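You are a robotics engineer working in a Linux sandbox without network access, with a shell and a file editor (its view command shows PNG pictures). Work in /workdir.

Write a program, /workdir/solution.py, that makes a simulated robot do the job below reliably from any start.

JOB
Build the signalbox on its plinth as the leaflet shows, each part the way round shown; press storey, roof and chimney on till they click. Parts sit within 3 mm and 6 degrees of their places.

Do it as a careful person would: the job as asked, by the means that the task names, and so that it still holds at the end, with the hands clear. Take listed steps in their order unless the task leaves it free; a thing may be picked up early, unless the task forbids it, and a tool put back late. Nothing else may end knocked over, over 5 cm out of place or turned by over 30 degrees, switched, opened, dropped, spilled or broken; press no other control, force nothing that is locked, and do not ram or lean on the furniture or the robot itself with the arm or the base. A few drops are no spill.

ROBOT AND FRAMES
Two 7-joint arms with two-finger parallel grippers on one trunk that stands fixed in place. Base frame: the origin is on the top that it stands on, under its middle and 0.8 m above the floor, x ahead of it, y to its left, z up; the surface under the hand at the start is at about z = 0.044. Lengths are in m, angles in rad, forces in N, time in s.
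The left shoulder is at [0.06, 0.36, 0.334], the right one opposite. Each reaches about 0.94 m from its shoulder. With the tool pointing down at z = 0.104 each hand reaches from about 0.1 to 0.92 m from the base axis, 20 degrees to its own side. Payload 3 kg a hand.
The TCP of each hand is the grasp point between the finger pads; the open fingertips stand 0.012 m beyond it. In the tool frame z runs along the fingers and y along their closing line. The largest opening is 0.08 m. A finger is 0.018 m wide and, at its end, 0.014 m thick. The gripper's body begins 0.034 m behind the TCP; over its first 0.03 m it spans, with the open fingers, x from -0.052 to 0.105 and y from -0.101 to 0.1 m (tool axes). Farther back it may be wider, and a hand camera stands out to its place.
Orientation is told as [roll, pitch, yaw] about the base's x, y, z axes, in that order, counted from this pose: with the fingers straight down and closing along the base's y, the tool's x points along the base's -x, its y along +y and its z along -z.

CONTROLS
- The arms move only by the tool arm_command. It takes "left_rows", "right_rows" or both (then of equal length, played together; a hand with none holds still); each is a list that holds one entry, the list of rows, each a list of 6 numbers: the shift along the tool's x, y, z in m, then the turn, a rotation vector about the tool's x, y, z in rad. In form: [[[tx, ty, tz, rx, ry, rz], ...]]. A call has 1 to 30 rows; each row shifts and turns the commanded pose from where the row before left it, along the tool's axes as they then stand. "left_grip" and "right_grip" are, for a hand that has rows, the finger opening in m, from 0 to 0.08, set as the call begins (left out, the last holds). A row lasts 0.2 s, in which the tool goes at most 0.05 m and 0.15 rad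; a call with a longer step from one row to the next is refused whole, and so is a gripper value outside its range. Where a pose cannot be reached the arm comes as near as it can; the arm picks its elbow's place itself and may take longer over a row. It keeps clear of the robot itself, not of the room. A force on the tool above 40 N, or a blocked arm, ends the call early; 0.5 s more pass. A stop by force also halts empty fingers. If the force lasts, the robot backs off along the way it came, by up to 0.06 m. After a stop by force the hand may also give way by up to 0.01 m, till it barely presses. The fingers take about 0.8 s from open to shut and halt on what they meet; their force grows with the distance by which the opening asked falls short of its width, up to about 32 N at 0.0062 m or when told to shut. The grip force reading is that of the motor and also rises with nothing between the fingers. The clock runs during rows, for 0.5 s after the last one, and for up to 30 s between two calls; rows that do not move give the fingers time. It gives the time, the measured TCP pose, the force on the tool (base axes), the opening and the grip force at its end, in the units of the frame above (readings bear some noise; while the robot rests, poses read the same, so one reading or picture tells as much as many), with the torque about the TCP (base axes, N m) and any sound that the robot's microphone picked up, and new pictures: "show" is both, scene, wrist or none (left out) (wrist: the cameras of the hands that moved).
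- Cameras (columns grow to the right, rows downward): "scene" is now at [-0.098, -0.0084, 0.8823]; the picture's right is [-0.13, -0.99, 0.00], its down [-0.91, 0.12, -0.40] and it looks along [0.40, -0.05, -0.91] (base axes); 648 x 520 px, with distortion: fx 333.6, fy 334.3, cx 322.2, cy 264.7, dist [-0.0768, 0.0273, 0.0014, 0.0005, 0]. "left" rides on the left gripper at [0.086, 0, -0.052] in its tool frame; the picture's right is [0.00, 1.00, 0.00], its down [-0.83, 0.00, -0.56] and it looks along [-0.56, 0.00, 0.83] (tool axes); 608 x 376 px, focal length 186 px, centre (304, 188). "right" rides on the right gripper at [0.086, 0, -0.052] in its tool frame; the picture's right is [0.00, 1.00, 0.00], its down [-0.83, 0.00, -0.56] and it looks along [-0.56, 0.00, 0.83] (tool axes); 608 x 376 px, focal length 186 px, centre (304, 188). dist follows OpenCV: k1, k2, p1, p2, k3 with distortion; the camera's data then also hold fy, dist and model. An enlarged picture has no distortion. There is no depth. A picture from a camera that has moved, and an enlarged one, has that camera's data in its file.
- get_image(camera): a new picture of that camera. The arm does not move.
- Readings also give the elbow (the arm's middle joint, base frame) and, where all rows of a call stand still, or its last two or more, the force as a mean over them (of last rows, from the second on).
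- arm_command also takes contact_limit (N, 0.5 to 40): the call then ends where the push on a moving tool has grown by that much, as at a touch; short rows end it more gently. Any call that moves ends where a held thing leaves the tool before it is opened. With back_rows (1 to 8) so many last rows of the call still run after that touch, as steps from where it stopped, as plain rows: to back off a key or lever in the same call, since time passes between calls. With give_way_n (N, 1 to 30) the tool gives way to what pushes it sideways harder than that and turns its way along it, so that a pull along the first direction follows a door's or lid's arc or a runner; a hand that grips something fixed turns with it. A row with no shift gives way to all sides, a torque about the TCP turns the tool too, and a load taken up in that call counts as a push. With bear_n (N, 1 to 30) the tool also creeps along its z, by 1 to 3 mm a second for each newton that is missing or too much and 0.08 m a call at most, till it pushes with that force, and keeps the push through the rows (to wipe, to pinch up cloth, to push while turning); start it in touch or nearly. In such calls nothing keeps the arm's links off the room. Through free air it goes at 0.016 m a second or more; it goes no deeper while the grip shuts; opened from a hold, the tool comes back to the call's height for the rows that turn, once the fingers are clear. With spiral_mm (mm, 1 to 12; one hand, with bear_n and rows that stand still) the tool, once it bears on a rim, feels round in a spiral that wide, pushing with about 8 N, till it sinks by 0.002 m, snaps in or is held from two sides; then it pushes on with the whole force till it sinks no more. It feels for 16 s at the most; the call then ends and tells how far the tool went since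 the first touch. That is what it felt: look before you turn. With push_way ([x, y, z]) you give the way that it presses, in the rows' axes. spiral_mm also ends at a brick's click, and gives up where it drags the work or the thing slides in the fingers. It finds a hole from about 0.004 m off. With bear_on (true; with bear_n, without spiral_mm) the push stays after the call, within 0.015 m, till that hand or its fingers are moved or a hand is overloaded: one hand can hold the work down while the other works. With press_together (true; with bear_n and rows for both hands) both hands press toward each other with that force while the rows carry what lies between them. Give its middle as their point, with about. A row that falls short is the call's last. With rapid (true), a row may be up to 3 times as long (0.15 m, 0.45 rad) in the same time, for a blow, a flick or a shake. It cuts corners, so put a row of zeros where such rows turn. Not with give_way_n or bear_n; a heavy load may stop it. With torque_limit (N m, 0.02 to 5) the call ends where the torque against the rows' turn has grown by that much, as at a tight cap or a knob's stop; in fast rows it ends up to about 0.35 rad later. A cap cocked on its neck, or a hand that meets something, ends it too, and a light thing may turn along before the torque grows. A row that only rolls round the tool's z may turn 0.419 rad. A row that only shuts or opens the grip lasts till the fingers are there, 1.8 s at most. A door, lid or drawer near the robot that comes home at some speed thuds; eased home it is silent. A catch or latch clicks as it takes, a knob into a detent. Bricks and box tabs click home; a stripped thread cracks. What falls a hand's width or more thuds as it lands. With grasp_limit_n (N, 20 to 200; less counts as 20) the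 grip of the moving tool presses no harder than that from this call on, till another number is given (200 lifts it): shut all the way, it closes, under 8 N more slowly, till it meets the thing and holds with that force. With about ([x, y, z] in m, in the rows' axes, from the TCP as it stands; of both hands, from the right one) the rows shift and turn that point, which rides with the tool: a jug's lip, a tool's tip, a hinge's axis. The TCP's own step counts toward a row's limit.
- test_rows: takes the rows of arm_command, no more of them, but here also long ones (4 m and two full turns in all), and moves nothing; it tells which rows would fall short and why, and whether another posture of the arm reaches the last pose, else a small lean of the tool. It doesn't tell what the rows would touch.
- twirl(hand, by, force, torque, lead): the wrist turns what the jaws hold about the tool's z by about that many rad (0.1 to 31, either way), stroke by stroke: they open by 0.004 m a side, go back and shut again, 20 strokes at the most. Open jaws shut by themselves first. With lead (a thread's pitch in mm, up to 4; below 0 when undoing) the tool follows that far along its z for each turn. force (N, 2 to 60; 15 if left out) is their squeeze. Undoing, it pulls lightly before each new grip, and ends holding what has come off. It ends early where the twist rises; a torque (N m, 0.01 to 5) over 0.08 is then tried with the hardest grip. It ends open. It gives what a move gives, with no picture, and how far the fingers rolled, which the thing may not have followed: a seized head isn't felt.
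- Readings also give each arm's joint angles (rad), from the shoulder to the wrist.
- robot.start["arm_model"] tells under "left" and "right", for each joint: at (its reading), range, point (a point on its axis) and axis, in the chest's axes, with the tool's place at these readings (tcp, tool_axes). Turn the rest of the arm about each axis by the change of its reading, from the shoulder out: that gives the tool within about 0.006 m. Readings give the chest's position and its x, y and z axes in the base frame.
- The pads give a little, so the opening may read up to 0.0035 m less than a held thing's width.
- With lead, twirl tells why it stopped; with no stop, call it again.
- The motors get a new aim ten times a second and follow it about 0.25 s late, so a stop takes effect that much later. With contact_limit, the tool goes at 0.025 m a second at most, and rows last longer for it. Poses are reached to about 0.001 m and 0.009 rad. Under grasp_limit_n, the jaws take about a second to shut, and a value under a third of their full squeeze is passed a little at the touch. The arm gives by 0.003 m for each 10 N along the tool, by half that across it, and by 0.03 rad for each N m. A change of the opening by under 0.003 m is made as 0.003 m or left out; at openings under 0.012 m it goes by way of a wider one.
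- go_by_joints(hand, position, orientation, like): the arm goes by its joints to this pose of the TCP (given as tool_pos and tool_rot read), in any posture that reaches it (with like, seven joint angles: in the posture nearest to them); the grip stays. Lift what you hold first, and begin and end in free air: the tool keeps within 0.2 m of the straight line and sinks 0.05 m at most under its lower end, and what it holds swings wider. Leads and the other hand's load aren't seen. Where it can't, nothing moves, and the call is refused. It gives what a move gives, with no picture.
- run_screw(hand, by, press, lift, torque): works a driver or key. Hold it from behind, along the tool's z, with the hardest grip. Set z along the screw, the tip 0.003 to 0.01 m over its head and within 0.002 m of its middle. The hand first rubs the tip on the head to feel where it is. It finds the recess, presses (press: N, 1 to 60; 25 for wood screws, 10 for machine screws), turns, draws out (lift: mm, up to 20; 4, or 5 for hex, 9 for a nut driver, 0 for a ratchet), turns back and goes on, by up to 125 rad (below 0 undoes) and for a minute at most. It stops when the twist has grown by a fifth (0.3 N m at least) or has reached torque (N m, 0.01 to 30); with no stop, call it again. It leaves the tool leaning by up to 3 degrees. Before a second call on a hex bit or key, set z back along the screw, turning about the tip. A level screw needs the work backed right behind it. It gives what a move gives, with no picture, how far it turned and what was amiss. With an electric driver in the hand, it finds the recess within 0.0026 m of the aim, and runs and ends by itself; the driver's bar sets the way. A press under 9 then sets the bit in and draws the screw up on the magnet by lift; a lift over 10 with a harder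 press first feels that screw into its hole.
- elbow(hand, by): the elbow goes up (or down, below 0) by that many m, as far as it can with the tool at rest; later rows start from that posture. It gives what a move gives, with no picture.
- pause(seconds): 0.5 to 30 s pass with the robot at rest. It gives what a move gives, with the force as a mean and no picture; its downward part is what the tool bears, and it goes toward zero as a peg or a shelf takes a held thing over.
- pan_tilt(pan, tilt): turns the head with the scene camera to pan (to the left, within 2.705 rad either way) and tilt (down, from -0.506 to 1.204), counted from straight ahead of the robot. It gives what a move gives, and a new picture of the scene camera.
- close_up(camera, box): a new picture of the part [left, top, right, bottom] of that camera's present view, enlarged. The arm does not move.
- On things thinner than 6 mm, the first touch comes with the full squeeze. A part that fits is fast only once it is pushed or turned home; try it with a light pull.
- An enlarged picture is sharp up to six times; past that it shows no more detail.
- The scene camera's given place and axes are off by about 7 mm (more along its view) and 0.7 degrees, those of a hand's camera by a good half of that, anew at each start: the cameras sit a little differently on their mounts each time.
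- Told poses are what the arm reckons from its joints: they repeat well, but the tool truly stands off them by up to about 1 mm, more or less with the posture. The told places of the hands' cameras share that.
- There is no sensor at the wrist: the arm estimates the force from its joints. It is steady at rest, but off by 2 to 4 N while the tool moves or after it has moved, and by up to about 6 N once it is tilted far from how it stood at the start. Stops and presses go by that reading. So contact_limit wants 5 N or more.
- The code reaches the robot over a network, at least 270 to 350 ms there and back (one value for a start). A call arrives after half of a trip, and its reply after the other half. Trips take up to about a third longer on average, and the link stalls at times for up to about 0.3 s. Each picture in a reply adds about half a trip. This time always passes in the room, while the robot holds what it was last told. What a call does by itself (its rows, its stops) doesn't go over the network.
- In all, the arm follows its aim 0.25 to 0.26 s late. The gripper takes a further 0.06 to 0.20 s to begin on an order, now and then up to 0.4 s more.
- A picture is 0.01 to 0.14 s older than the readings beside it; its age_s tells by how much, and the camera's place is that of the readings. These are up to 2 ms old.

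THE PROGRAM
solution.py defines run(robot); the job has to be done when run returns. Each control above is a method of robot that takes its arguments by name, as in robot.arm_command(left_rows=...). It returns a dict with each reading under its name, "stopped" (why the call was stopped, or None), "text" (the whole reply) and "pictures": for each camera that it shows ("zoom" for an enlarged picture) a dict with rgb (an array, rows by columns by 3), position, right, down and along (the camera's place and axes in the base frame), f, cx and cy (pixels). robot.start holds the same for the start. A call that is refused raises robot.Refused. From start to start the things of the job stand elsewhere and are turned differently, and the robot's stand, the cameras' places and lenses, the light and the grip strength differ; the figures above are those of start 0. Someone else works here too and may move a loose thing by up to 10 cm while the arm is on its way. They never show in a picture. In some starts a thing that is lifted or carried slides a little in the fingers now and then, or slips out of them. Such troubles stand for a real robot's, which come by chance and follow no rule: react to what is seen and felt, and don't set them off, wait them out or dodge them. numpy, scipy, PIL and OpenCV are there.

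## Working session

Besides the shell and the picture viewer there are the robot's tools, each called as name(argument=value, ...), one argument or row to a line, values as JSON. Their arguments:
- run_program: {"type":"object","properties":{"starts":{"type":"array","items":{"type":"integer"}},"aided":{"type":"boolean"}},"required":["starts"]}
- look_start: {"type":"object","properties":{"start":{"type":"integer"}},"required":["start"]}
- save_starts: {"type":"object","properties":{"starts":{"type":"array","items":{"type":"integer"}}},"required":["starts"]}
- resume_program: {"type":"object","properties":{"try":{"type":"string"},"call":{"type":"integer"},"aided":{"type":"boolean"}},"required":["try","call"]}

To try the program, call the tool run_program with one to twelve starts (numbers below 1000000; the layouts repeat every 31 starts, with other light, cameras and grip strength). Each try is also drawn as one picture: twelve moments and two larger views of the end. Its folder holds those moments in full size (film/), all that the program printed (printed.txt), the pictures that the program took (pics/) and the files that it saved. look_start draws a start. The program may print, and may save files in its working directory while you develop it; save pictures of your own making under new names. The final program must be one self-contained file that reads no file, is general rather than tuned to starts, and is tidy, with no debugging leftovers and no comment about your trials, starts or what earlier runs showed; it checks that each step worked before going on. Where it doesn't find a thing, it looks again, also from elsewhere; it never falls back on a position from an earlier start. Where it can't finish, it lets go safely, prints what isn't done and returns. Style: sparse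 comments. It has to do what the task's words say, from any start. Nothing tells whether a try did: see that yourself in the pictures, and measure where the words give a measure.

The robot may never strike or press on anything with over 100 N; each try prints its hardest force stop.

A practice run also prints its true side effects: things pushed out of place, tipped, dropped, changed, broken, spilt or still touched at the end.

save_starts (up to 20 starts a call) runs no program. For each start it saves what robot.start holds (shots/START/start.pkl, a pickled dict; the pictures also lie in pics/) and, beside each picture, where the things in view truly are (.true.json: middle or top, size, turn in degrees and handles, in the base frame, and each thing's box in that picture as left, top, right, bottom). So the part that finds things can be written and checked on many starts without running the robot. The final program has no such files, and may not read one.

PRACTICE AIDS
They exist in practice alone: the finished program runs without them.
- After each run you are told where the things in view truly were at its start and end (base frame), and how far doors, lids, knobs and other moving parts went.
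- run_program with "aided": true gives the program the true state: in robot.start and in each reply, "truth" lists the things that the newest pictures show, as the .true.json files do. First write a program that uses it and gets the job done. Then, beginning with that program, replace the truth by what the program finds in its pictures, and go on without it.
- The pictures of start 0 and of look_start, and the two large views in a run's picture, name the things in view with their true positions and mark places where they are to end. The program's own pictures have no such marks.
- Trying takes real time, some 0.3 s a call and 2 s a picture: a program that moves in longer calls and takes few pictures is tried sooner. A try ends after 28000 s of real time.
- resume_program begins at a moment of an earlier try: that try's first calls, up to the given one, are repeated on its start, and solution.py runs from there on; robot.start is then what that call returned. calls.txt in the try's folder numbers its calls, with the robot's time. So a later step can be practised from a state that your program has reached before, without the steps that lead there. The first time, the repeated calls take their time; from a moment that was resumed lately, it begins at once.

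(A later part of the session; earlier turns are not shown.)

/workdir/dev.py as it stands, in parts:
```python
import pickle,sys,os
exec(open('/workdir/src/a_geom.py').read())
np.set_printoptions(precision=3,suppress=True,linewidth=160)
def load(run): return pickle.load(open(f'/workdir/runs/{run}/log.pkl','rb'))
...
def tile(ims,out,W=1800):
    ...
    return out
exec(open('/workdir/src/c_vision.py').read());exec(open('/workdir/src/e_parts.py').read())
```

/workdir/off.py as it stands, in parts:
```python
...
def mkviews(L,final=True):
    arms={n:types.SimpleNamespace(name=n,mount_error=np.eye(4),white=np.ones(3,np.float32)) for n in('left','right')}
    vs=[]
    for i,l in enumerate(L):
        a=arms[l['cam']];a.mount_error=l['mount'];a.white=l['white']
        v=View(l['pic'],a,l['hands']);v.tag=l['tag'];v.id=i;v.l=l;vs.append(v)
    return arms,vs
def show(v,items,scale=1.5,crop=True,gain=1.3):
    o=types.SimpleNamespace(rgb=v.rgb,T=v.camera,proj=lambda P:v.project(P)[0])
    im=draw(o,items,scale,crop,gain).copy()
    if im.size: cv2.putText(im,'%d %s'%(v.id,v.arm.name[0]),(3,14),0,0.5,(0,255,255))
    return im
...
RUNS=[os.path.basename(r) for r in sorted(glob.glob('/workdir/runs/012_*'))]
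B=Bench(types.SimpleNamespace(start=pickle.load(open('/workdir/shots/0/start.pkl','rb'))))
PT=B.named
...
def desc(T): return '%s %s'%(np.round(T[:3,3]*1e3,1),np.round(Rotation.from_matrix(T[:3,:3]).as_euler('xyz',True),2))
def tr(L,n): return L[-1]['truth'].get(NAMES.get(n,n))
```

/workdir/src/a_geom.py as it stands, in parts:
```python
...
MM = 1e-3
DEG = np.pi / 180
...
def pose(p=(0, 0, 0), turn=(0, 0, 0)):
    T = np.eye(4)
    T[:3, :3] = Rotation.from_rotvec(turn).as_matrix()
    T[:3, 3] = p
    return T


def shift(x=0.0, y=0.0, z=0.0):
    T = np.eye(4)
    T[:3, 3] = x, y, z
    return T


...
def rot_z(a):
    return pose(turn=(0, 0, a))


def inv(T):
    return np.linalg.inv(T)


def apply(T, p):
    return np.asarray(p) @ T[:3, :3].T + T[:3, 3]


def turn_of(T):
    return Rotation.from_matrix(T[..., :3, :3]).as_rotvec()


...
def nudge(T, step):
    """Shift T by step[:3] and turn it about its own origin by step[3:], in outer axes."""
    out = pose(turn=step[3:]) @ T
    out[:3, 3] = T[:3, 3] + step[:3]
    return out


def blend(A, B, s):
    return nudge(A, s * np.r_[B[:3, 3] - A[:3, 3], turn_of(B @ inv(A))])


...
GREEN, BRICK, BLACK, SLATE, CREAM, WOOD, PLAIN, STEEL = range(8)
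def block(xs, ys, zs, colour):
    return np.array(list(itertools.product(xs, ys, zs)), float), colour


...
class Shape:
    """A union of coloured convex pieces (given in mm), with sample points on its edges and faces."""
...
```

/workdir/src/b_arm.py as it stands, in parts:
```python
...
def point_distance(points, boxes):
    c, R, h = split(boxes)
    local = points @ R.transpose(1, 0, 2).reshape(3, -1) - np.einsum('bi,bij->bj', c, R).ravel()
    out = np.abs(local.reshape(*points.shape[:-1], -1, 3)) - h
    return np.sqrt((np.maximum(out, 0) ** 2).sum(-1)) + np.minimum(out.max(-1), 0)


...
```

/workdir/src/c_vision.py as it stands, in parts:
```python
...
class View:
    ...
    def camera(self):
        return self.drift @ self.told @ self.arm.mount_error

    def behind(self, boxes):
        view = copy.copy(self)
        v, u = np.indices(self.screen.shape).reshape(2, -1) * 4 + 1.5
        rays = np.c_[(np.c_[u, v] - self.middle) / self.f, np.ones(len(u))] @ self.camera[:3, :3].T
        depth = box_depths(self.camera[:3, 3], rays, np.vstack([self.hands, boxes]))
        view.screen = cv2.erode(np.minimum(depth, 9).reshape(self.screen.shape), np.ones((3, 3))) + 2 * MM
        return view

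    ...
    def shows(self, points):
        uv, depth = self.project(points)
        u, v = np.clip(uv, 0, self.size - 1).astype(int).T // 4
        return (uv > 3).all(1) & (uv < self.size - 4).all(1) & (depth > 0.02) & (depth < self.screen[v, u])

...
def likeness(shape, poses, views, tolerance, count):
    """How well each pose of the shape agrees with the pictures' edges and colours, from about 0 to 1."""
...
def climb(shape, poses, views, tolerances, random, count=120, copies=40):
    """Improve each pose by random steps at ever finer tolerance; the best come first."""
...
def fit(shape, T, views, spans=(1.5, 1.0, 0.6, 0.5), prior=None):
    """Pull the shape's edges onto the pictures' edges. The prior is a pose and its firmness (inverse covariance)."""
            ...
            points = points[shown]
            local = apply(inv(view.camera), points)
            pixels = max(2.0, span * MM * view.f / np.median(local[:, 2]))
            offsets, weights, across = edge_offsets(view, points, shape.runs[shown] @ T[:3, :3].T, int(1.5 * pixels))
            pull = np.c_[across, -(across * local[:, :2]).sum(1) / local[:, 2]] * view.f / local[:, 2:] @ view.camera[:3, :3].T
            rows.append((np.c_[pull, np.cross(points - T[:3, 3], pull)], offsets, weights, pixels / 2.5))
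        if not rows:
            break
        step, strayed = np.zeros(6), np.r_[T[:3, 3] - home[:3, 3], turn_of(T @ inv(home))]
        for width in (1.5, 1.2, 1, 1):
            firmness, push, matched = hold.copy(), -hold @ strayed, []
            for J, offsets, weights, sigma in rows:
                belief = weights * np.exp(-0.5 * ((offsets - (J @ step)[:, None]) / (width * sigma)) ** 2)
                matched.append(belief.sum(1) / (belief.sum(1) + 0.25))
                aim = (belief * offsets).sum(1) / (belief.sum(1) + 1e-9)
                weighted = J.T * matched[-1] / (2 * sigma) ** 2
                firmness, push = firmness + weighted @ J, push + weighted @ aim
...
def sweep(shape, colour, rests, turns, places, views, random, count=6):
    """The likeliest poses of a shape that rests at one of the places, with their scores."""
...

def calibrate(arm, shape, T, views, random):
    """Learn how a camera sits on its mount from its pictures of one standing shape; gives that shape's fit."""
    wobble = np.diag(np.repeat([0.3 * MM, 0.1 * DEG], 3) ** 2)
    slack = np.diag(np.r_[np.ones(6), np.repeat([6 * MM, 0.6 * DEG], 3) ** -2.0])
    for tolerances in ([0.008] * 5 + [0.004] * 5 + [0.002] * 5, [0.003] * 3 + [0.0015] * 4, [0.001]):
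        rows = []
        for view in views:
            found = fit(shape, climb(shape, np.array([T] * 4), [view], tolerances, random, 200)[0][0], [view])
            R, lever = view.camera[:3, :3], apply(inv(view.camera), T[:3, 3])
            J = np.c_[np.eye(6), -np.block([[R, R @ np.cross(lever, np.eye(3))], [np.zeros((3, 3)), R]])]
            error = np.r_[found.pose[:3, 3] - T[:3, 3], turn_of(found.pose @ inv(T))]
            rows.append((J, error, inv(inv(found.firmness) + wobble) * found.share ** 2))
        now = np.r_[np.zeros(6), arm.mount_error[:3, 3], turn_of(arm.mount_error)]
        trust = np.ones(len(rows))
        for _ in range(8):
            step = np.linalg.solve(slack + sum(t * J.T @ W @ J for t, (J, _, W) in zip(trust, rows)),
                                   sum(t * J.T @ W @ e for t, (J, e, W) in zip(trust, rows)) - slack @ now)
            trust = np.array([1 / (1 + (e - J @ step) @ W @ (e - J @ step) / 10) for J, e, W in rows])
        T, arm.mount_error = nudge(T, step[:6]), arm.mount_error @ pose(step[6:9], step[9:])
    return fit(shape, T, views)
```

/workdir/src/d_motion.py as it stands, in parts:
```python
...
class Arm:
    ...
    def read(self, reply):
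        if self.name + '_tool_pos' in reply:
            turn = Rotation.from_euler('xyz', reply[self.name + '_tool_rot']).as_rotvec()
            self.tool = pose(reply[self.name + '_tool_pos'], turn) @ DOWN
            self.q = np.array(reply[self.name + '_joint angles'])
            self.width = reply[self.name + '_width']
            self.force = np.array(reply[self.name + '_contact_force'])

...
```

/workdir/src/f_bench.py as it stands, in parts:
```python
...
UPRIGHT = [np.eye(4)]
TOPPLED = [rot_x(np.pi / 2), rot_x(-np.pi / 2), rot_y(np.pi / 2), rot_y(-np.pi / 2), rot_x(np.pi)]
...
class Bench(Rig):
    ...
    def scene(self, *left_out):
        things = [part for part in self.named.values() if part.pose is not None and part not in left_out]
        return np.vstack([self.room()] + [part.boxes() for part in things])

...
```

View /workdir/v/a.png

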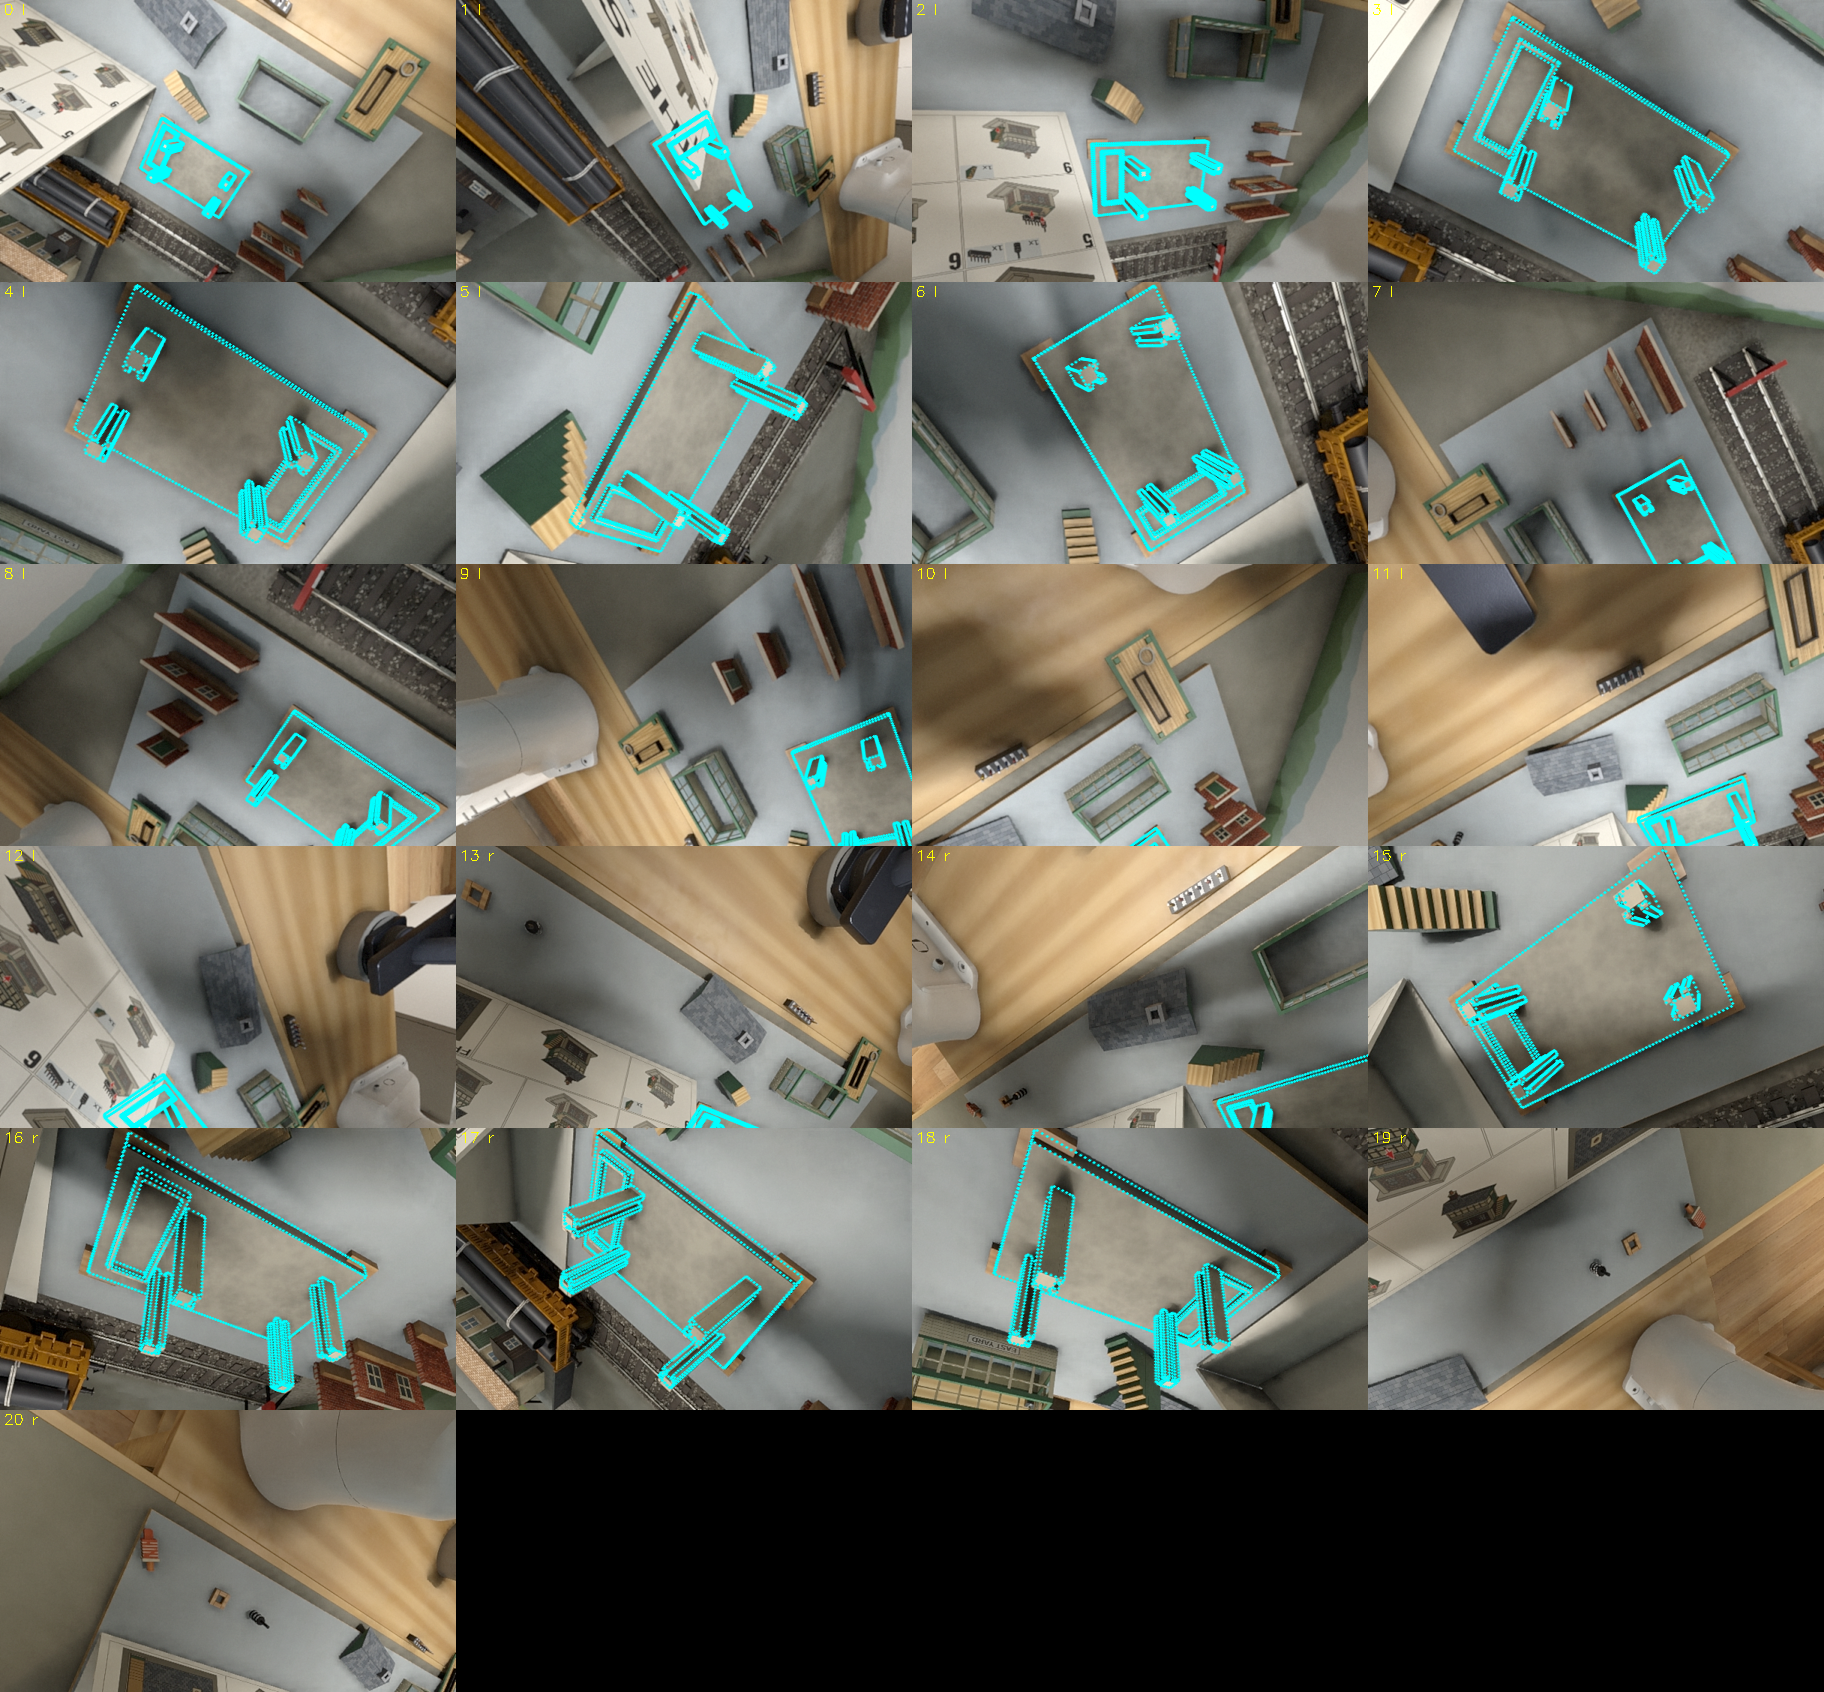

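```bash
cd /workdir; python3 - <<'E'
s=open('src/c_vision.py').read()
a=s.index('def calibrate(')
s=s[:a]+'''def calibrate(shape, T, height, views, random):
    """Learn how the cameras sit on their mounts from pictures of a shape that stands level at this height."""
    arms = list({view.arm.name: view.arm for view in views}.values())
    wobble = np.diag(np.repeat([0.4 * MM, 0.08 * DEG], 3) ** 2)
    slack = np.r_[1, 1, 0.3 * MM, 0.03 * DEG, 0.03 * DEG, 1, np.tile(np.repeat([5 * MM, 0.5 * DEG], 3), len(arms))]
    slack = np.diag(slack ** -2.0)
    for tolerances in ([0.008] * 5 + [0.004] * 5 + [0.002] * 5, [0.003] * 3 + [0.0015] * 4, [0.001]):
        rows, shares = [], []
        for view in views:
            found = fit(shape, climb(shape, np.array([T] * 4), [view], tolerances, random, 200)[0][0], [view])
            R, lever = view.camera[:3, :3], apply(inv(view.camera), T[:3, 3])
            mount = -np.block([[R, R @ np.cross(lever, np.eye(3))], [np.zeros((3, 3)), R]])
            J = np.hstack([np.eye(6)] + [mount * (arm is view.arm) for arm in arms])
            rows.append((J, offset(T, found.pose), inv(inv(found.firmness) + wobble) * found.share ** 2))
            shares.append(found.share)
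        now = np.concatenate([offset(shift(z=height) @ rot_z(heading(T)), T)] + [offset(np.eye(4), arm.mount_error) for arm in arms])
        trust = np.ones(len(rows))
        for _ in range(8):
            step = np.linalg.solve(slack + sum(t * J.T @ W @ J for t, (J, _, W) in zip(trust, rows)),
                                   sum(t * J.T @ W @ e for t, (J, e, W) in zip(trust, rows)) - slack @ now)
            trust = np.array([1 / (1 + (e - J @ step) @ W @ (e - J @ step) / 15) for J, e, W in rows])
        T = nudge(T, step[:6])
        for arm, change in zip(arms, step[6:].reshape(-1, 2, 3)):
            arm.mount_error = arm.mount_error @ pose(*change)
    return shift(*T[:3, 3]) @ rot_z(heading(T)), np.array(shares) * (trust > 0.2)
'''
s=s.replace("np.r_[T[:3, 3] - home[:3, 3], turn_of(T @ inv(home))]","offset(home, T)")
open('src/c_vision.py','w').write(s)
s=open('src/a_geom.py').read()
s=s.replace('''def blend(A, B, s):
    return nudge(A, s * np.r_[B[:3, 3] - A[:3, 3], turn_of(B @ inv(A))])
''','''def offset(A, B):
    """The step that nudges A onto B."""
    return np.r_[B[:3, 3] - A[:3, 3], turn_of(B @ inv(A))]


def blend(A, B, s):
    return nudge(A, s * offset(A, B))


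def heading(T):
    return np.arctan2(T[1, 0], T[0, 0])
''')
open('src/a_geom.py','w').write(s)
E
cat > t.py <<'E'
from off import *
cal={}
for run in RUNS:
    L=load(run);arms,vs=mkviews(L);K=L[-1]['poses']['plinth'][0]
    pv=[v for v in vs if v.tag=='plinth'][3:]
    for a in arms.values(): a.mount_error=np.eye(4)
    T,sh=calibrate(PT['plinth'].shape,K,0.024,pv,rng)
    print(run,desc(T),np.round(sh,2),[desc(a.mount_error) for a in arms.values()])
    cal[run]=({n:a.mount_error for n,a in arms.items()},T)
pickle.dump(cal,open('cal.pkl','wb'))
E
python3 t.py
cat >> off.py <<'E'
def prep(run):
    L=load(run);arms,vs=mkviews(L);cal=pickle.load(open('/workdir/cal.pkl','rb'))
    B.plinth.pose=L[-1]['poses']['plinth'][0]
    if run in cal:
        for n,a in arms.items(): a.mount_error=cal[run][0][n]
        B.plinth.pose=cal[run][1]
    for p in B.parts: p.pose=None
    return L,vs
def err(p,T,t):
    d=np.linalg.norm(apply(T,p.shape.centre)-t['centre'])*1e3
    per=360/p.turns;y=(heading(T)/DEG-t['yaw']+per/2)%per-per/2
    return d,y,np.arccos(np.clip(T[2,2],-1,1))/DEG-t['tilt']
E
cat > t2.py <<'E'
from off import *
for run in RUNS[int(sys.argv[1])::2]:
    L,vs=prep(run);sv=[v.behind(B.scene()) for v in vs if v.tag in('survey','white')]
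    places=B.places((0.08,0.56),(-0.52,0.46));print(run)
    for p in B.parts:
        t=tr(L,p.name);t0=time.time()
        rests=UPRIGHT+({'chimney':TOPPLED[:1],'lever frame':TOPPLED[:1],'stairs':TOPPLED[2:4]}.get(p.name,[]))
        P,s=sweep(p.shape,p.colour,rests,p.turns if len(rests)==1 else 1,places,sv,rng)
        E=[err(p,T,t) for T in P];k=[i for i,e in enumerate(E) if e[0]<8 and (abs(e[1])<12 or p.name in('heater','chimney') or t['tilt']>60) and abs(e[2])<15]
        print('  %-17s %.1fs'%(p.name,time.time()-t0),'rank',k[:1],np.round(s[:4],2),np.round(E[0]),'tilt',t['tilt'])
E
export OMP_NUM_THREADS=1; (python3 t2.py 0 > o0.txt &  python3 t2.py 1 > o1.txt; wait); cat o0.txt o1.txt
```

```text
012_start62 [428.5  79.8  24.1] [  0.     0.   -89.84] [0.87 0.87 0.88 0.86 0.91 0.92 0.91 0.83] ['[ 4.6  2.6 -0.2] [-0.18  0.14 -0.57]', '[0.8 2.1 5. ] [-0.36  0.16 -0.07]']
012_start64 [429.3  80.5  24. ] [  0.    0.  -89.9] [0.89 0.86 0.89 0.9  0.92 0.93 0.92 0.87] ['[-0.3 -0.  -7.3] [ 0.33 -0.21  0.04]', '[1.5 1.4 0.4] [-0.13  0.4  -0.02]']
012_start65 [429.6  80.4  24.1] [  0.   0. -90.] [0.89 0.91 0.93 0.9  0.92 0.91 0.91 0.84] ['[ 2.5  0.5 -3.3] [ 0.06  0.46 -0.39]', '[-4.4  0.6 -4.2] [-0.09  0.17  0.07]']
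012_start67 [429.   80.2  23.8] [  0.     0.   -89.91] [0.93 0.93 0.94 0.86 0.93 0.93 0.93 0.85] ['[-2.6  4.4 -2.7] [-0.66  0.14 -0.  ]', '[ 0.3  2.3 -4.6] [-0.    0.39  0.09]']
012_start68 [429.1 129.1  24. ] [  0.     0.   -89.97] [0.93 0.9  0.9  0.86 0.91 0.88 0.91 0.82] ['[ 0.1  0.2 -8.2] [0.24 0.24 0.27]', '[ 1.2 -0.3 -2.5] [-0.08  0.31 -0.4 ]']
012_start70 [428.2  29.6  23.9] [  0.     0.   -89.96] [0.85 0.91 0.88 0.9  0.89 0.91 0.91 0.91] ['[-1.4  2.2  0.6] [-0.67  0.3   0.17]', '[-1.6 -1.4 -5.8] [0.38 0.09 0.13]']
012_start74 [429.   80.5  24. ] [  0.     0.   -90.01] [0.91 0.85 0.89 0.89 0.91 0.88 0.87 0.8 ] ['[-3.8 -0.6  8.4] [ 0.1  -0.12 -0.05]', '[ 1.6  5.  -3.7] [-0.36  0.3   0.01]']
012_start77 [429.2  80.5  24. ] [  0.     0.   -89.94] [0.9  0.88 0.89 0.87 0.92 0.92 0.92 0.85] ['[ 3.7 -0.7  4.9] [-0.26  0.14  0.07]', '[-0.7  2.1 -5.5] [-0.41 -0.19 -0.25]']
012_start62
  long blind wall   1.3s rank [0] [0.61 0.5  0.46 0.38] [2. 0. 2.] tilt 0
  short blind wall  0.7s rank [0] [0.59 0.53 0.49 0.49] [1. 1. 1.] tilt 0
  window wall       0.8s rank [0] [0.42 0.17 0.17 0.16] [ 1. -0.  0.] tilt 0
  door wall         0.6s rank [0] [0.45 0.24 0.23 0.22] [ 1. -1.  1.] tilt 0
  floor             1.7s rank [] [0.27 0.24 0.19 0.17] [337. -92.   4.] tilt 14
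  heater            0.3s rank [0] [0.39 0.38 0.38 0.26] [ 6. -8. 11.] tilt 0
  lever frame       1.2s rank [] [0.37 0.36 0.34 0.33] [575. -88.  11.] tilt 0
  storey            1.3s rank [0] [0.34 0.33 0.16 0.16] [ 1. -0.  0.] tilt 0
  roof              1.6s rank [0] [0.57 0.56 0.47 0.47] [3. 0. 4.] tilt 0
  chimney           0.8s rank [0] [0.3  0.28 0.28 0.27] [4. 3. 8.] tilt 87
  stairs            2.3s rank [0] [0.42 0.3  0.25 0.22] [ 1. -0.  1.] tilt 0
012_start65
  long blind wall   1.1s rank [0] [0.59 0.51 0.38 0.34] [ 2. -0.  2.] tilt 0
  short blind wall  0.6s rank [0] [0.61 0.47 0.46 0.46] [2. 1. 2.] tilt 0
  window wall       0.7s rank [0] [0.47 0.2  0.18 0.16] [1. 1. 1.] tilt 0
  door wall         0.6s rank [0] [0.47 0.25 0.24 0.22] [ 1. -0.  3.] tilt 0
  floor             1.8s rank [] [0.23 0.17 0.16 0.15] [ 8.  2. -1.] tilt 12
  heater            0.3s rank [0] [0.6  0.57 0.51 0.37] [ 1. -1. 10.] tilt 0
  lever frame       1.2s rank [] [0.34 0.33 0.33 0.32] [318. -43.  80.] tilt 0
  storey            1.1s rank [0] [0.35 0.31 0.17 0.16] [ 1. -0. -2.] tilt 8
  roof              1.3s rank [0] [0.73 0.54 0.54 0.51] [ 5. -1.  1.] tilt 13
  chimney           0.9s rank [0] [0.52 0.52 0.47 0.46] [ 2. -2. -3.] tilt 87
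  stairs            2.1s rank [0] [0.28 0.18 0.15 0.14] [ 1. -2.  0.] tilt 16
012_start68
  long blind wall   1.4s rank [0] [0.6  0.54 0.44 0.3 ] [2. 0. 1.] tilt 0
  short blind wall  0.6s rank [0] [0.65 0.57 0.56 0.49] [ 2. -1.  2.] tilt 0
  window wall       0.7s rank [0] [0.47 0.21 0.2  0.18] [ 2. -1.  2.] tilt 0
  door wall         0.6s rank [0] [0.53 0.5  0.22 0.21] [1. 1. 3.] tilt 0
  floor             1.2s rank [0] [0.37 0.24 0.22 0.22] [ 2. -0.  8.] tilt 0
  heater            0.3s rank [0] [0.63 0.4  0.37 0.36] [1. 4. 3.] tilt 0
  lever frame       1.0s rank [] [0.44 0.44 0.43 0.42] [605.  -8.  94.] tilt 0
  storey            1.2s rank [0] [0.32 0.32 0.18 0.17] [ 2. -0.  1.] tilt 9
  roof              1.8s rank [0] [0.7  0.64 0.61 0.46] [3. 0. 2.] tilt 0
  chimney           0.7s rank [0] [0.6  0.58 0.38 0.35] [ 1. -0.  3.] tilt 87
  stairs            1.5s rank [0] [0.28 0.21 0.2  0.19] [2. 2. 3.] tilt 0
012_start74
  long blind wall   1.1s rank [0] [0.61 0.54 0.39 0.38] [1. 1. 2.] tilt 0
  short blind wall  0.5s rank [0] [0.63 0.49 0.49 0.48] [ 1. -1.  0.] tilt 0
  window wall       0.6s rank [0] [0.49 0.19 0.19 0.18] [1. 0. 0.] tilt 0
  door wall         0.5s rank [0] [0.48 0.25 0.21 0.21] [ 1. -0.  2.] tilt 0
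  floor             1.9s rank [0] [0.44 0.43 0.18 0.17] [ 2. -1.  2.] tilt 0
  heater            0.3s rank [0] [0.52 0.49 0.38 0.36] [ 3. 11. 10.] tilt 0
  lever frame       1.1s rank [] [0.46 0.44 0.42 0.4 ] [526. -32. 101.] tilt 0
  storey            1.1s rank [0] [0.36 0.33 0.16 0.15] [ 0. -0.  0.] tilt 0
  roof              1.7s rank [0] [0.69 0.65 0.49 0.47] [4. 0. 0.] tilt 0
  chimney           0.9s rank [0] [0.46 0.46 0.36 0.33] [2. 0. 1.] tilt 87
  stairs            2.2s rank [0] [0.4  0.28 0.24 0.16] [1. 0. 1.] tilt 0
012_start64
  long blind wall   1.2s rank [0] [0.56 0.53 0.38 0.36] [3. 0. 3.] tilt 0
  short blind wall  0.7s rank [0] [0.61 0.47 0.45 0.43] [2. 0. 1.] tilt 0
  window wall       0.7s rank [0] [0.44 0.2  0.18 0.17] [3. 1. 1.] tilt 0
  door wall         0.6s rank [0] [0.49 0.24 0.23 0.21] [ 1. -1.  1.] tilt 0
  floor             1.7s rank [0] [0.41 0.2  0.18 0.16] [ 4.  0. -0.] tilt 8
  heater            0.3s rank [0] [0.55 0.51 0.3  0.3 ] [ 0. -8.  2.] tilt 0
  lever frame       1.2s rank [] [0.45 0.44 0.43 0.4 ] [429. -37.  97.] tilt 0
  storey            1.4s rank [0] [0.37 0.36 0.15 0.15] [ 1. -0.  2.] tilt 0
  roof              1.7s rank [0] [0.72 0.65 0.64 0.55] [3. 0. 1.] tilt 0
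  chimney           0.9s rank [0] [0.56 0.45 0.4  0.38] [ 2. -1.  2.] tilt 87
  stairs            2.4s rank [0] [0.35 0.22 0.16 0.16] [ 1. -2.  1.] tilt 0
012_start67
  long blind wall   1.2s rank [0] [0.62 0.5  0.41 0.29] [ 2. -1.  0.] tilt 0
  short blind wall  0.7s rank [0] [0.6  0.46 0.44 0.43] [1. 2. 1.] tilt 0
  window wall       0.6s rank [0] [0.47 0.3  0.22 0.19] [1. 1. 2.] tilt 0
  door wall         0.6s rank [0] [0.51 0.24 0.21 0.2 ] [ 1. -0.  1.] tilt 0
  floor             1.1s rank [0] [0.43 0.25 0.23 0.19] [ 2. -1. -0.] tilt 11
  heater            0.6s rank [0] [0.56 0.55 0.37 0.36] [ 2.  1. 10.] tilt 0
  lever frame       1.1s rank [0] [0.39 0.37 0.37 0.36] [ 0. -2.  2.] tilt 0
  storey            1.1s rank [0] [0.31 0.3  0.15 0.15] [ 1.  1. -0.] tilt 8
  roof              1.3s rank [0] [0.72 0.6  0.47 0.47] [3. 0. 1.] tilt 9
  chimney           0.7s rank [0] [0.51 0.44 0.39 0.39] [ 1.  1. -1.] tilt 87
  stairs            1.7s rank [0] [0.4  0.24 0.2  0.19] [ 3. -1.  1.] tilt 0
012_start70
  long blind wall   1.1s rank [0] [0.65 0.61 0.55 0.37] [ 2. -1.  2.] tilt 0
  short blind wall  0.8s rank [0] [0.64 0.55 0.48 0.47] [ 1. -1.  2.] tilt 0
  window wall       0.7s rank [0] [0.47 0.22 0.21 0.19] [2. 1. 3.] tilt 0
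  door wall         0.7s rank [0] [0.53 0.23 0.23 0.18] [ 2. -0.  1.] tilt 0
  floor             1.5s rank [0] [0.41 0.24 0.23 0.2 ] [ 1. -0.  1.] tilt 0
  heater            0.3s rank [0] [0.46 0.45 0.36 0.36] [3. 6. 5.] tilt 0
  lever frame       1.0s rank [4] [0.42 0.37 0.35 0.34] [30.  1. 98.] tilt 0
  storey            1.2s rank [1] [0.27 0.25 0.22 0.2 ] [   2. -180.    1.] tilt 0
  roof              1.3s rank [0] [0.63 0.56 0.47 0.47] [4. 0. 2.] tilt 0
  chimney           0.7s rank [0] [0.48 0.38 0.29 0.28] [ 3. -0.  2.] tilt 87
  stairs            1.9s rank [2] [0.44 0.43 0.43 0.42] [  9. 146.  -2.] tilt 90
012_start77
  long blind wall   1.1s rank [0] [0.59 0.52 0.39 0.37] [2. 0. 2.] tilt 0
  short blind wall  0.6s rank [0] [0.62 0.5  0.48 0.47] [1. 0. 0.] tilt 0
  window wall       0.6s rank [0] [0.43 0.19 0.19 0.14] [2. 0. 1.] tilt 0
  door wall         0.6s rank [0] [0.44 0.28 0.24 0.23] [1. 1. 4.] tilt 0
  floor             1.6s rank [0] [0.3  0.25 0.23 0.2 ] [ 3. -1. 10.] tilt 0
  heater            0.4s rank [0] [0.53 0.42 0.39 0.31] [  1. -10.   4.] tilt 0
  lever frame       1.2s rank [2] [0.32 0.31 0.28 0.27] [106. -31.  30.] tilt 90
  storey            1.0s rank [1] [0.3  0.3  0.19 0.18] [  2. 180.  -1.] tilt 8
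  roof              1.3s rank [0] [0.72 0.64 0.5  0.48] [3. 1. 0.] tilt 0
  chimney           0.8s rank [0] [0.53 0.45 0.42 0.4 ] [ 2. -0.  2.] tilt 87
  stairs            2.1s rank [0] [0.33 0.2  0.18 0.15] [ 1. -2.  1.] tilt 0
```

```bash
cd /workdir; cat >> off.py <<'E'
def truepose(p,L,views):
    t=tr(L,p.name);c=t['centre'];G=[]
    if t['tilt']>60:
        for r in TOPPLED[:4]:
            for y in np.arange(24)*np.pi/12: G.append(shift(*c)@rot_z(y)@r@shift(*-p.shape.centre))
    else:
        a=t['tilt']*DEG
        for y in np.arange(12)*np.pi/6: G.append(shift(*c)@pose(turn=(a*np.cos(y),a*np.sin(y),0))@rot_z(t['yaw']*DEG)@shift(*-p.shape.centre))
    G=np.array(G);P,s=climb(p.shape,G,views,[.003]*3,rng,150,20)
    P,s=climb(p.shape,P[:5],views,[.003]*3+[.0015]*5,rng,300)
    return fit(p.shape,P[0],views).pose
E
cat > t.py <<'E'
from off import *
ims=[];TP={}
for run in RUNS:
    L,vs=prep(run);sv=[v.behind(B.scene()) for v in vs if v.tag in('survey','white')]
    for p in B.parts:
        cv=[v.behind(B.scene()) for v in vs if v.tag==p.name]
        TP[run,p.name]=truepose(p,L,cv or sv)
    p=PT['lever frame'];T=TP[run,p.name];cv=[v for v in vs if v.tag==p.name]
    print(run,np.round(err(p,T,tr(L,p.name)),1),[np.round(likeness(p.shape,T[None],x,tol,400),2) for x in (sv,cv) for tol in(.004,.002,.001)],fit(p.shape,T,cv).share)
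    ims+=[show(v,[(p.shape,T)],1.3) for v in cv]
    ims+=[show(v,[(Shape([block((-35,35),(-12,12),(0,40),BLACK)],30),T)],3) for v in sv if v.shows(apply(T,[p.shape.centre]))[0]][:3]
pickle.dump(TP,open('tp.pkl','wb'))
tile(ims,'v/a.png',1900)
E
python3 t.py
```

```text
012_start62 [ 0.7 -0.7  0.6] [array([0.12]), array([0.16]), array([0.16]), array([0.3]), array([0.43]), array([0.46])] 0.7039473684210527
012_start64 [1.6 0.  0.8] [array([0.15]), array([0.17]), array([0.17]), array([0.34]), array([0.41]), array([0.46])] 0.7934272300469484
012_start65 [1.  0.4 0.1] [array([0.21]), array([0.27]), array([0.27]), array([0.29]), array([0.45]), array([0.5])] 0.9293478260869565
012_start67 [0.8 0.6 0.1] [array([0.32]), array([0.37]), array([0.37]), array([0.33]), array([0.36]), array([0.46])] 0.8861386138613861
012_start68 [1.  0.5 0.4] [array([0.24]), array([0.31]), array([0.33]), array([0.35]), array([0.43]), array([0.5])] 0.8330188679245283
012_start70 [0.2 0.1 0.1] [array([0.18]), array([0.14]), array([0.14]), array([0.32]), array([0.44]), array([0.48])] 0.7385496183206107
012_start74 [0.7 0.4 0.2] [array([0.17]), array([0.19]), array([0.19]), array([0.24]), array([0.26]), array([0.32])] 0.7110047846889952
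012_start77 [ 0.5 -0.   0.3] [array([0.3]), array([0.3]), array([0.3]), array([0.39]), array([0.4]), array([0.4])] 0.8280542986425339
```

View /workdir/v/a.png

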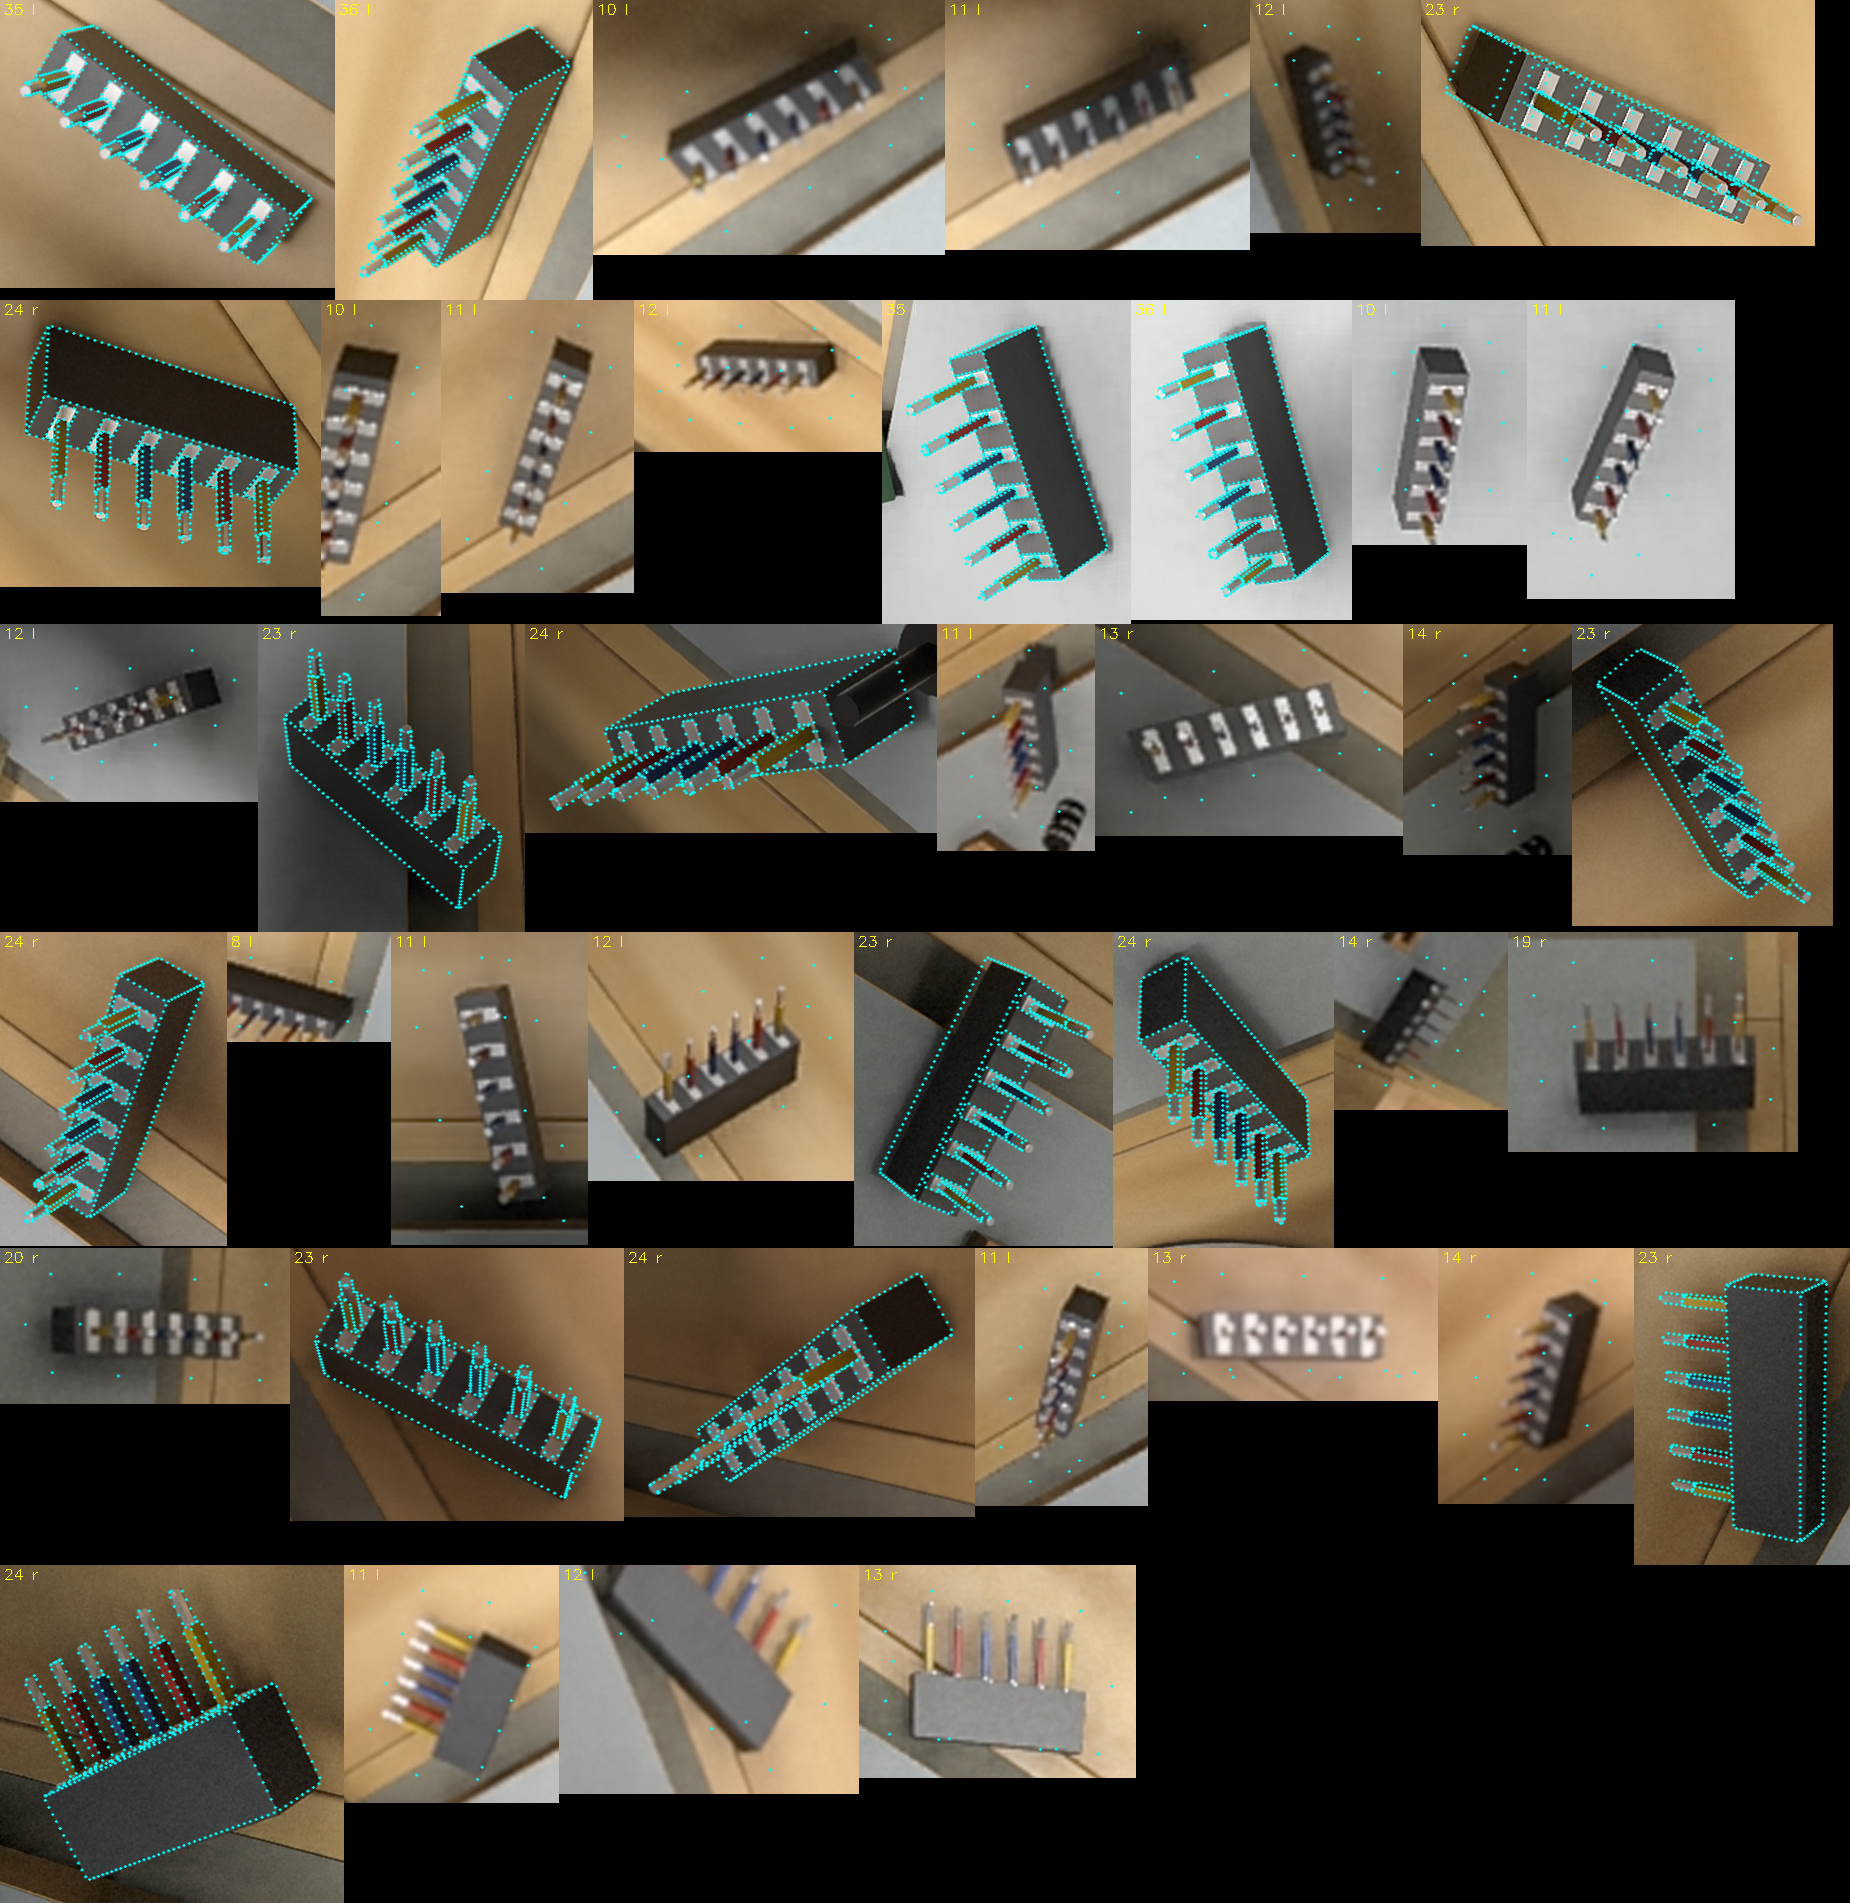

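```bash
cd /workdir; cat > t.py <<'E'
from off import *
ims=[];TP=pickle.load(open('tp.pkl','rb'))
for run in RUNS:
    L,vs=prep(run)
    p=PT['lever frame']
    for q in B.parts:
        if q is not p: q.pose=TP[run,q.name]
    sv=[v.behind(B.scene()) for v in vs if v.tag in('survey','white')]
    places=B.places((0.08,0.56),(-0.52,0.46));places=places[point_distance(places+(0,0,.01),B.scene()).min(1)>0.003]
    P,s=sweep(p.shape,p.colour,UPRIGHT+TOPPLED[:1],1,places,sv,rng);T=TP[run,p.name]
    print(run,np.round(s,2),[round(err(p,T,tr(L,p.name))[0]) for T in P],desc(P[0]))
    ims+=[show(v,[(Shape([block((-28,28),(-6,6),(0,18),BLACK)],3),P[0])],2) for v in sv if v.shows(apply(P[0],[p.shape.centre]))[0]][:4]
tile(ims,'v/a.png',1500)
E
python3 t.py
```

```text
012_start62 [0.42 0.4  0.4  0.39 0.38 0.35] [333, 360, 352, 361, 578, 343] [462.2 242.9  14.2] [100.95  -3.86 -95.02]
012_start64 [0.39 0.38 0.38 0.38 0.36 0.35] [416, 414, 423, 431, 440, 422] [455.7 249.3  15.7] [-4.75  3.71 90.14]
012_start65 [0.43 0.37 0.37 0.35 0.35 0.34] [268, 297, 292, 278, 296, 274] [463.2 246.6  14.2] [102.65   2.86 -90.32]
012_start67 [0.48 0.47 0.43 0.4  0.4  0.39] [182, 580, 574, 596, 604, 605] [188.2 -97.   10.5] [92.27 -6.73 88.83]
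012_start68 [0.43 0.42 0.38 0.36 0.35 0.34] [549, 610, 529, 504, 521, 531] [505.7 325.7  22.2] [116.57  17.02 -82.85]
012_start70 [0.42 0.38 0.36 0.35 0.34 0.34] [724, 30, 689, 714, 725, 2] [451.8 228.   17.6] [107.83   7.24  80.94]
012_start74 [0.4  0.37 0.37 0.37 0.37 0.36] [553, 545, 541, 537, 554, 533] [460.  270.7  13.5] [-15.63   7.11  89.66]
012_start77 [0.4  0.4  0.39 0.38 0.38 0.37] [534, 544, 110, 532, 104, 547] [458.8 260.2  15.1] [ 12.84  -8.6  -89.28]Traceback (most recent call last):
  File "/workdir/t.py", line 13, in <module>
    tile(ims,'v/a.png',1500)
    ~~~~^^^^^^^^^^^^^^^^^^^^
  File "/workdir/dev.py", line 35, in tile
    M=np.zeros((sum(max(i.shape[0] for i in r) for r in rows),Wm,3),np.uint8);y=0
                ~~~^^^^^^^^^^^^^^^^^^^^^^^^^^^^^^^^^^^^^^^^^^
  File "/workdir/dev.py", line 35, in <genexpr>
    M=np.zeros((sum(max(i.shape[0] for i in r) for r in rows),Wm,3),np.uint8);y=0
                    ~~~^^^^^^^^^^^^^^^^^^^^^^^
ValueError: max() iterable argument is empty
```

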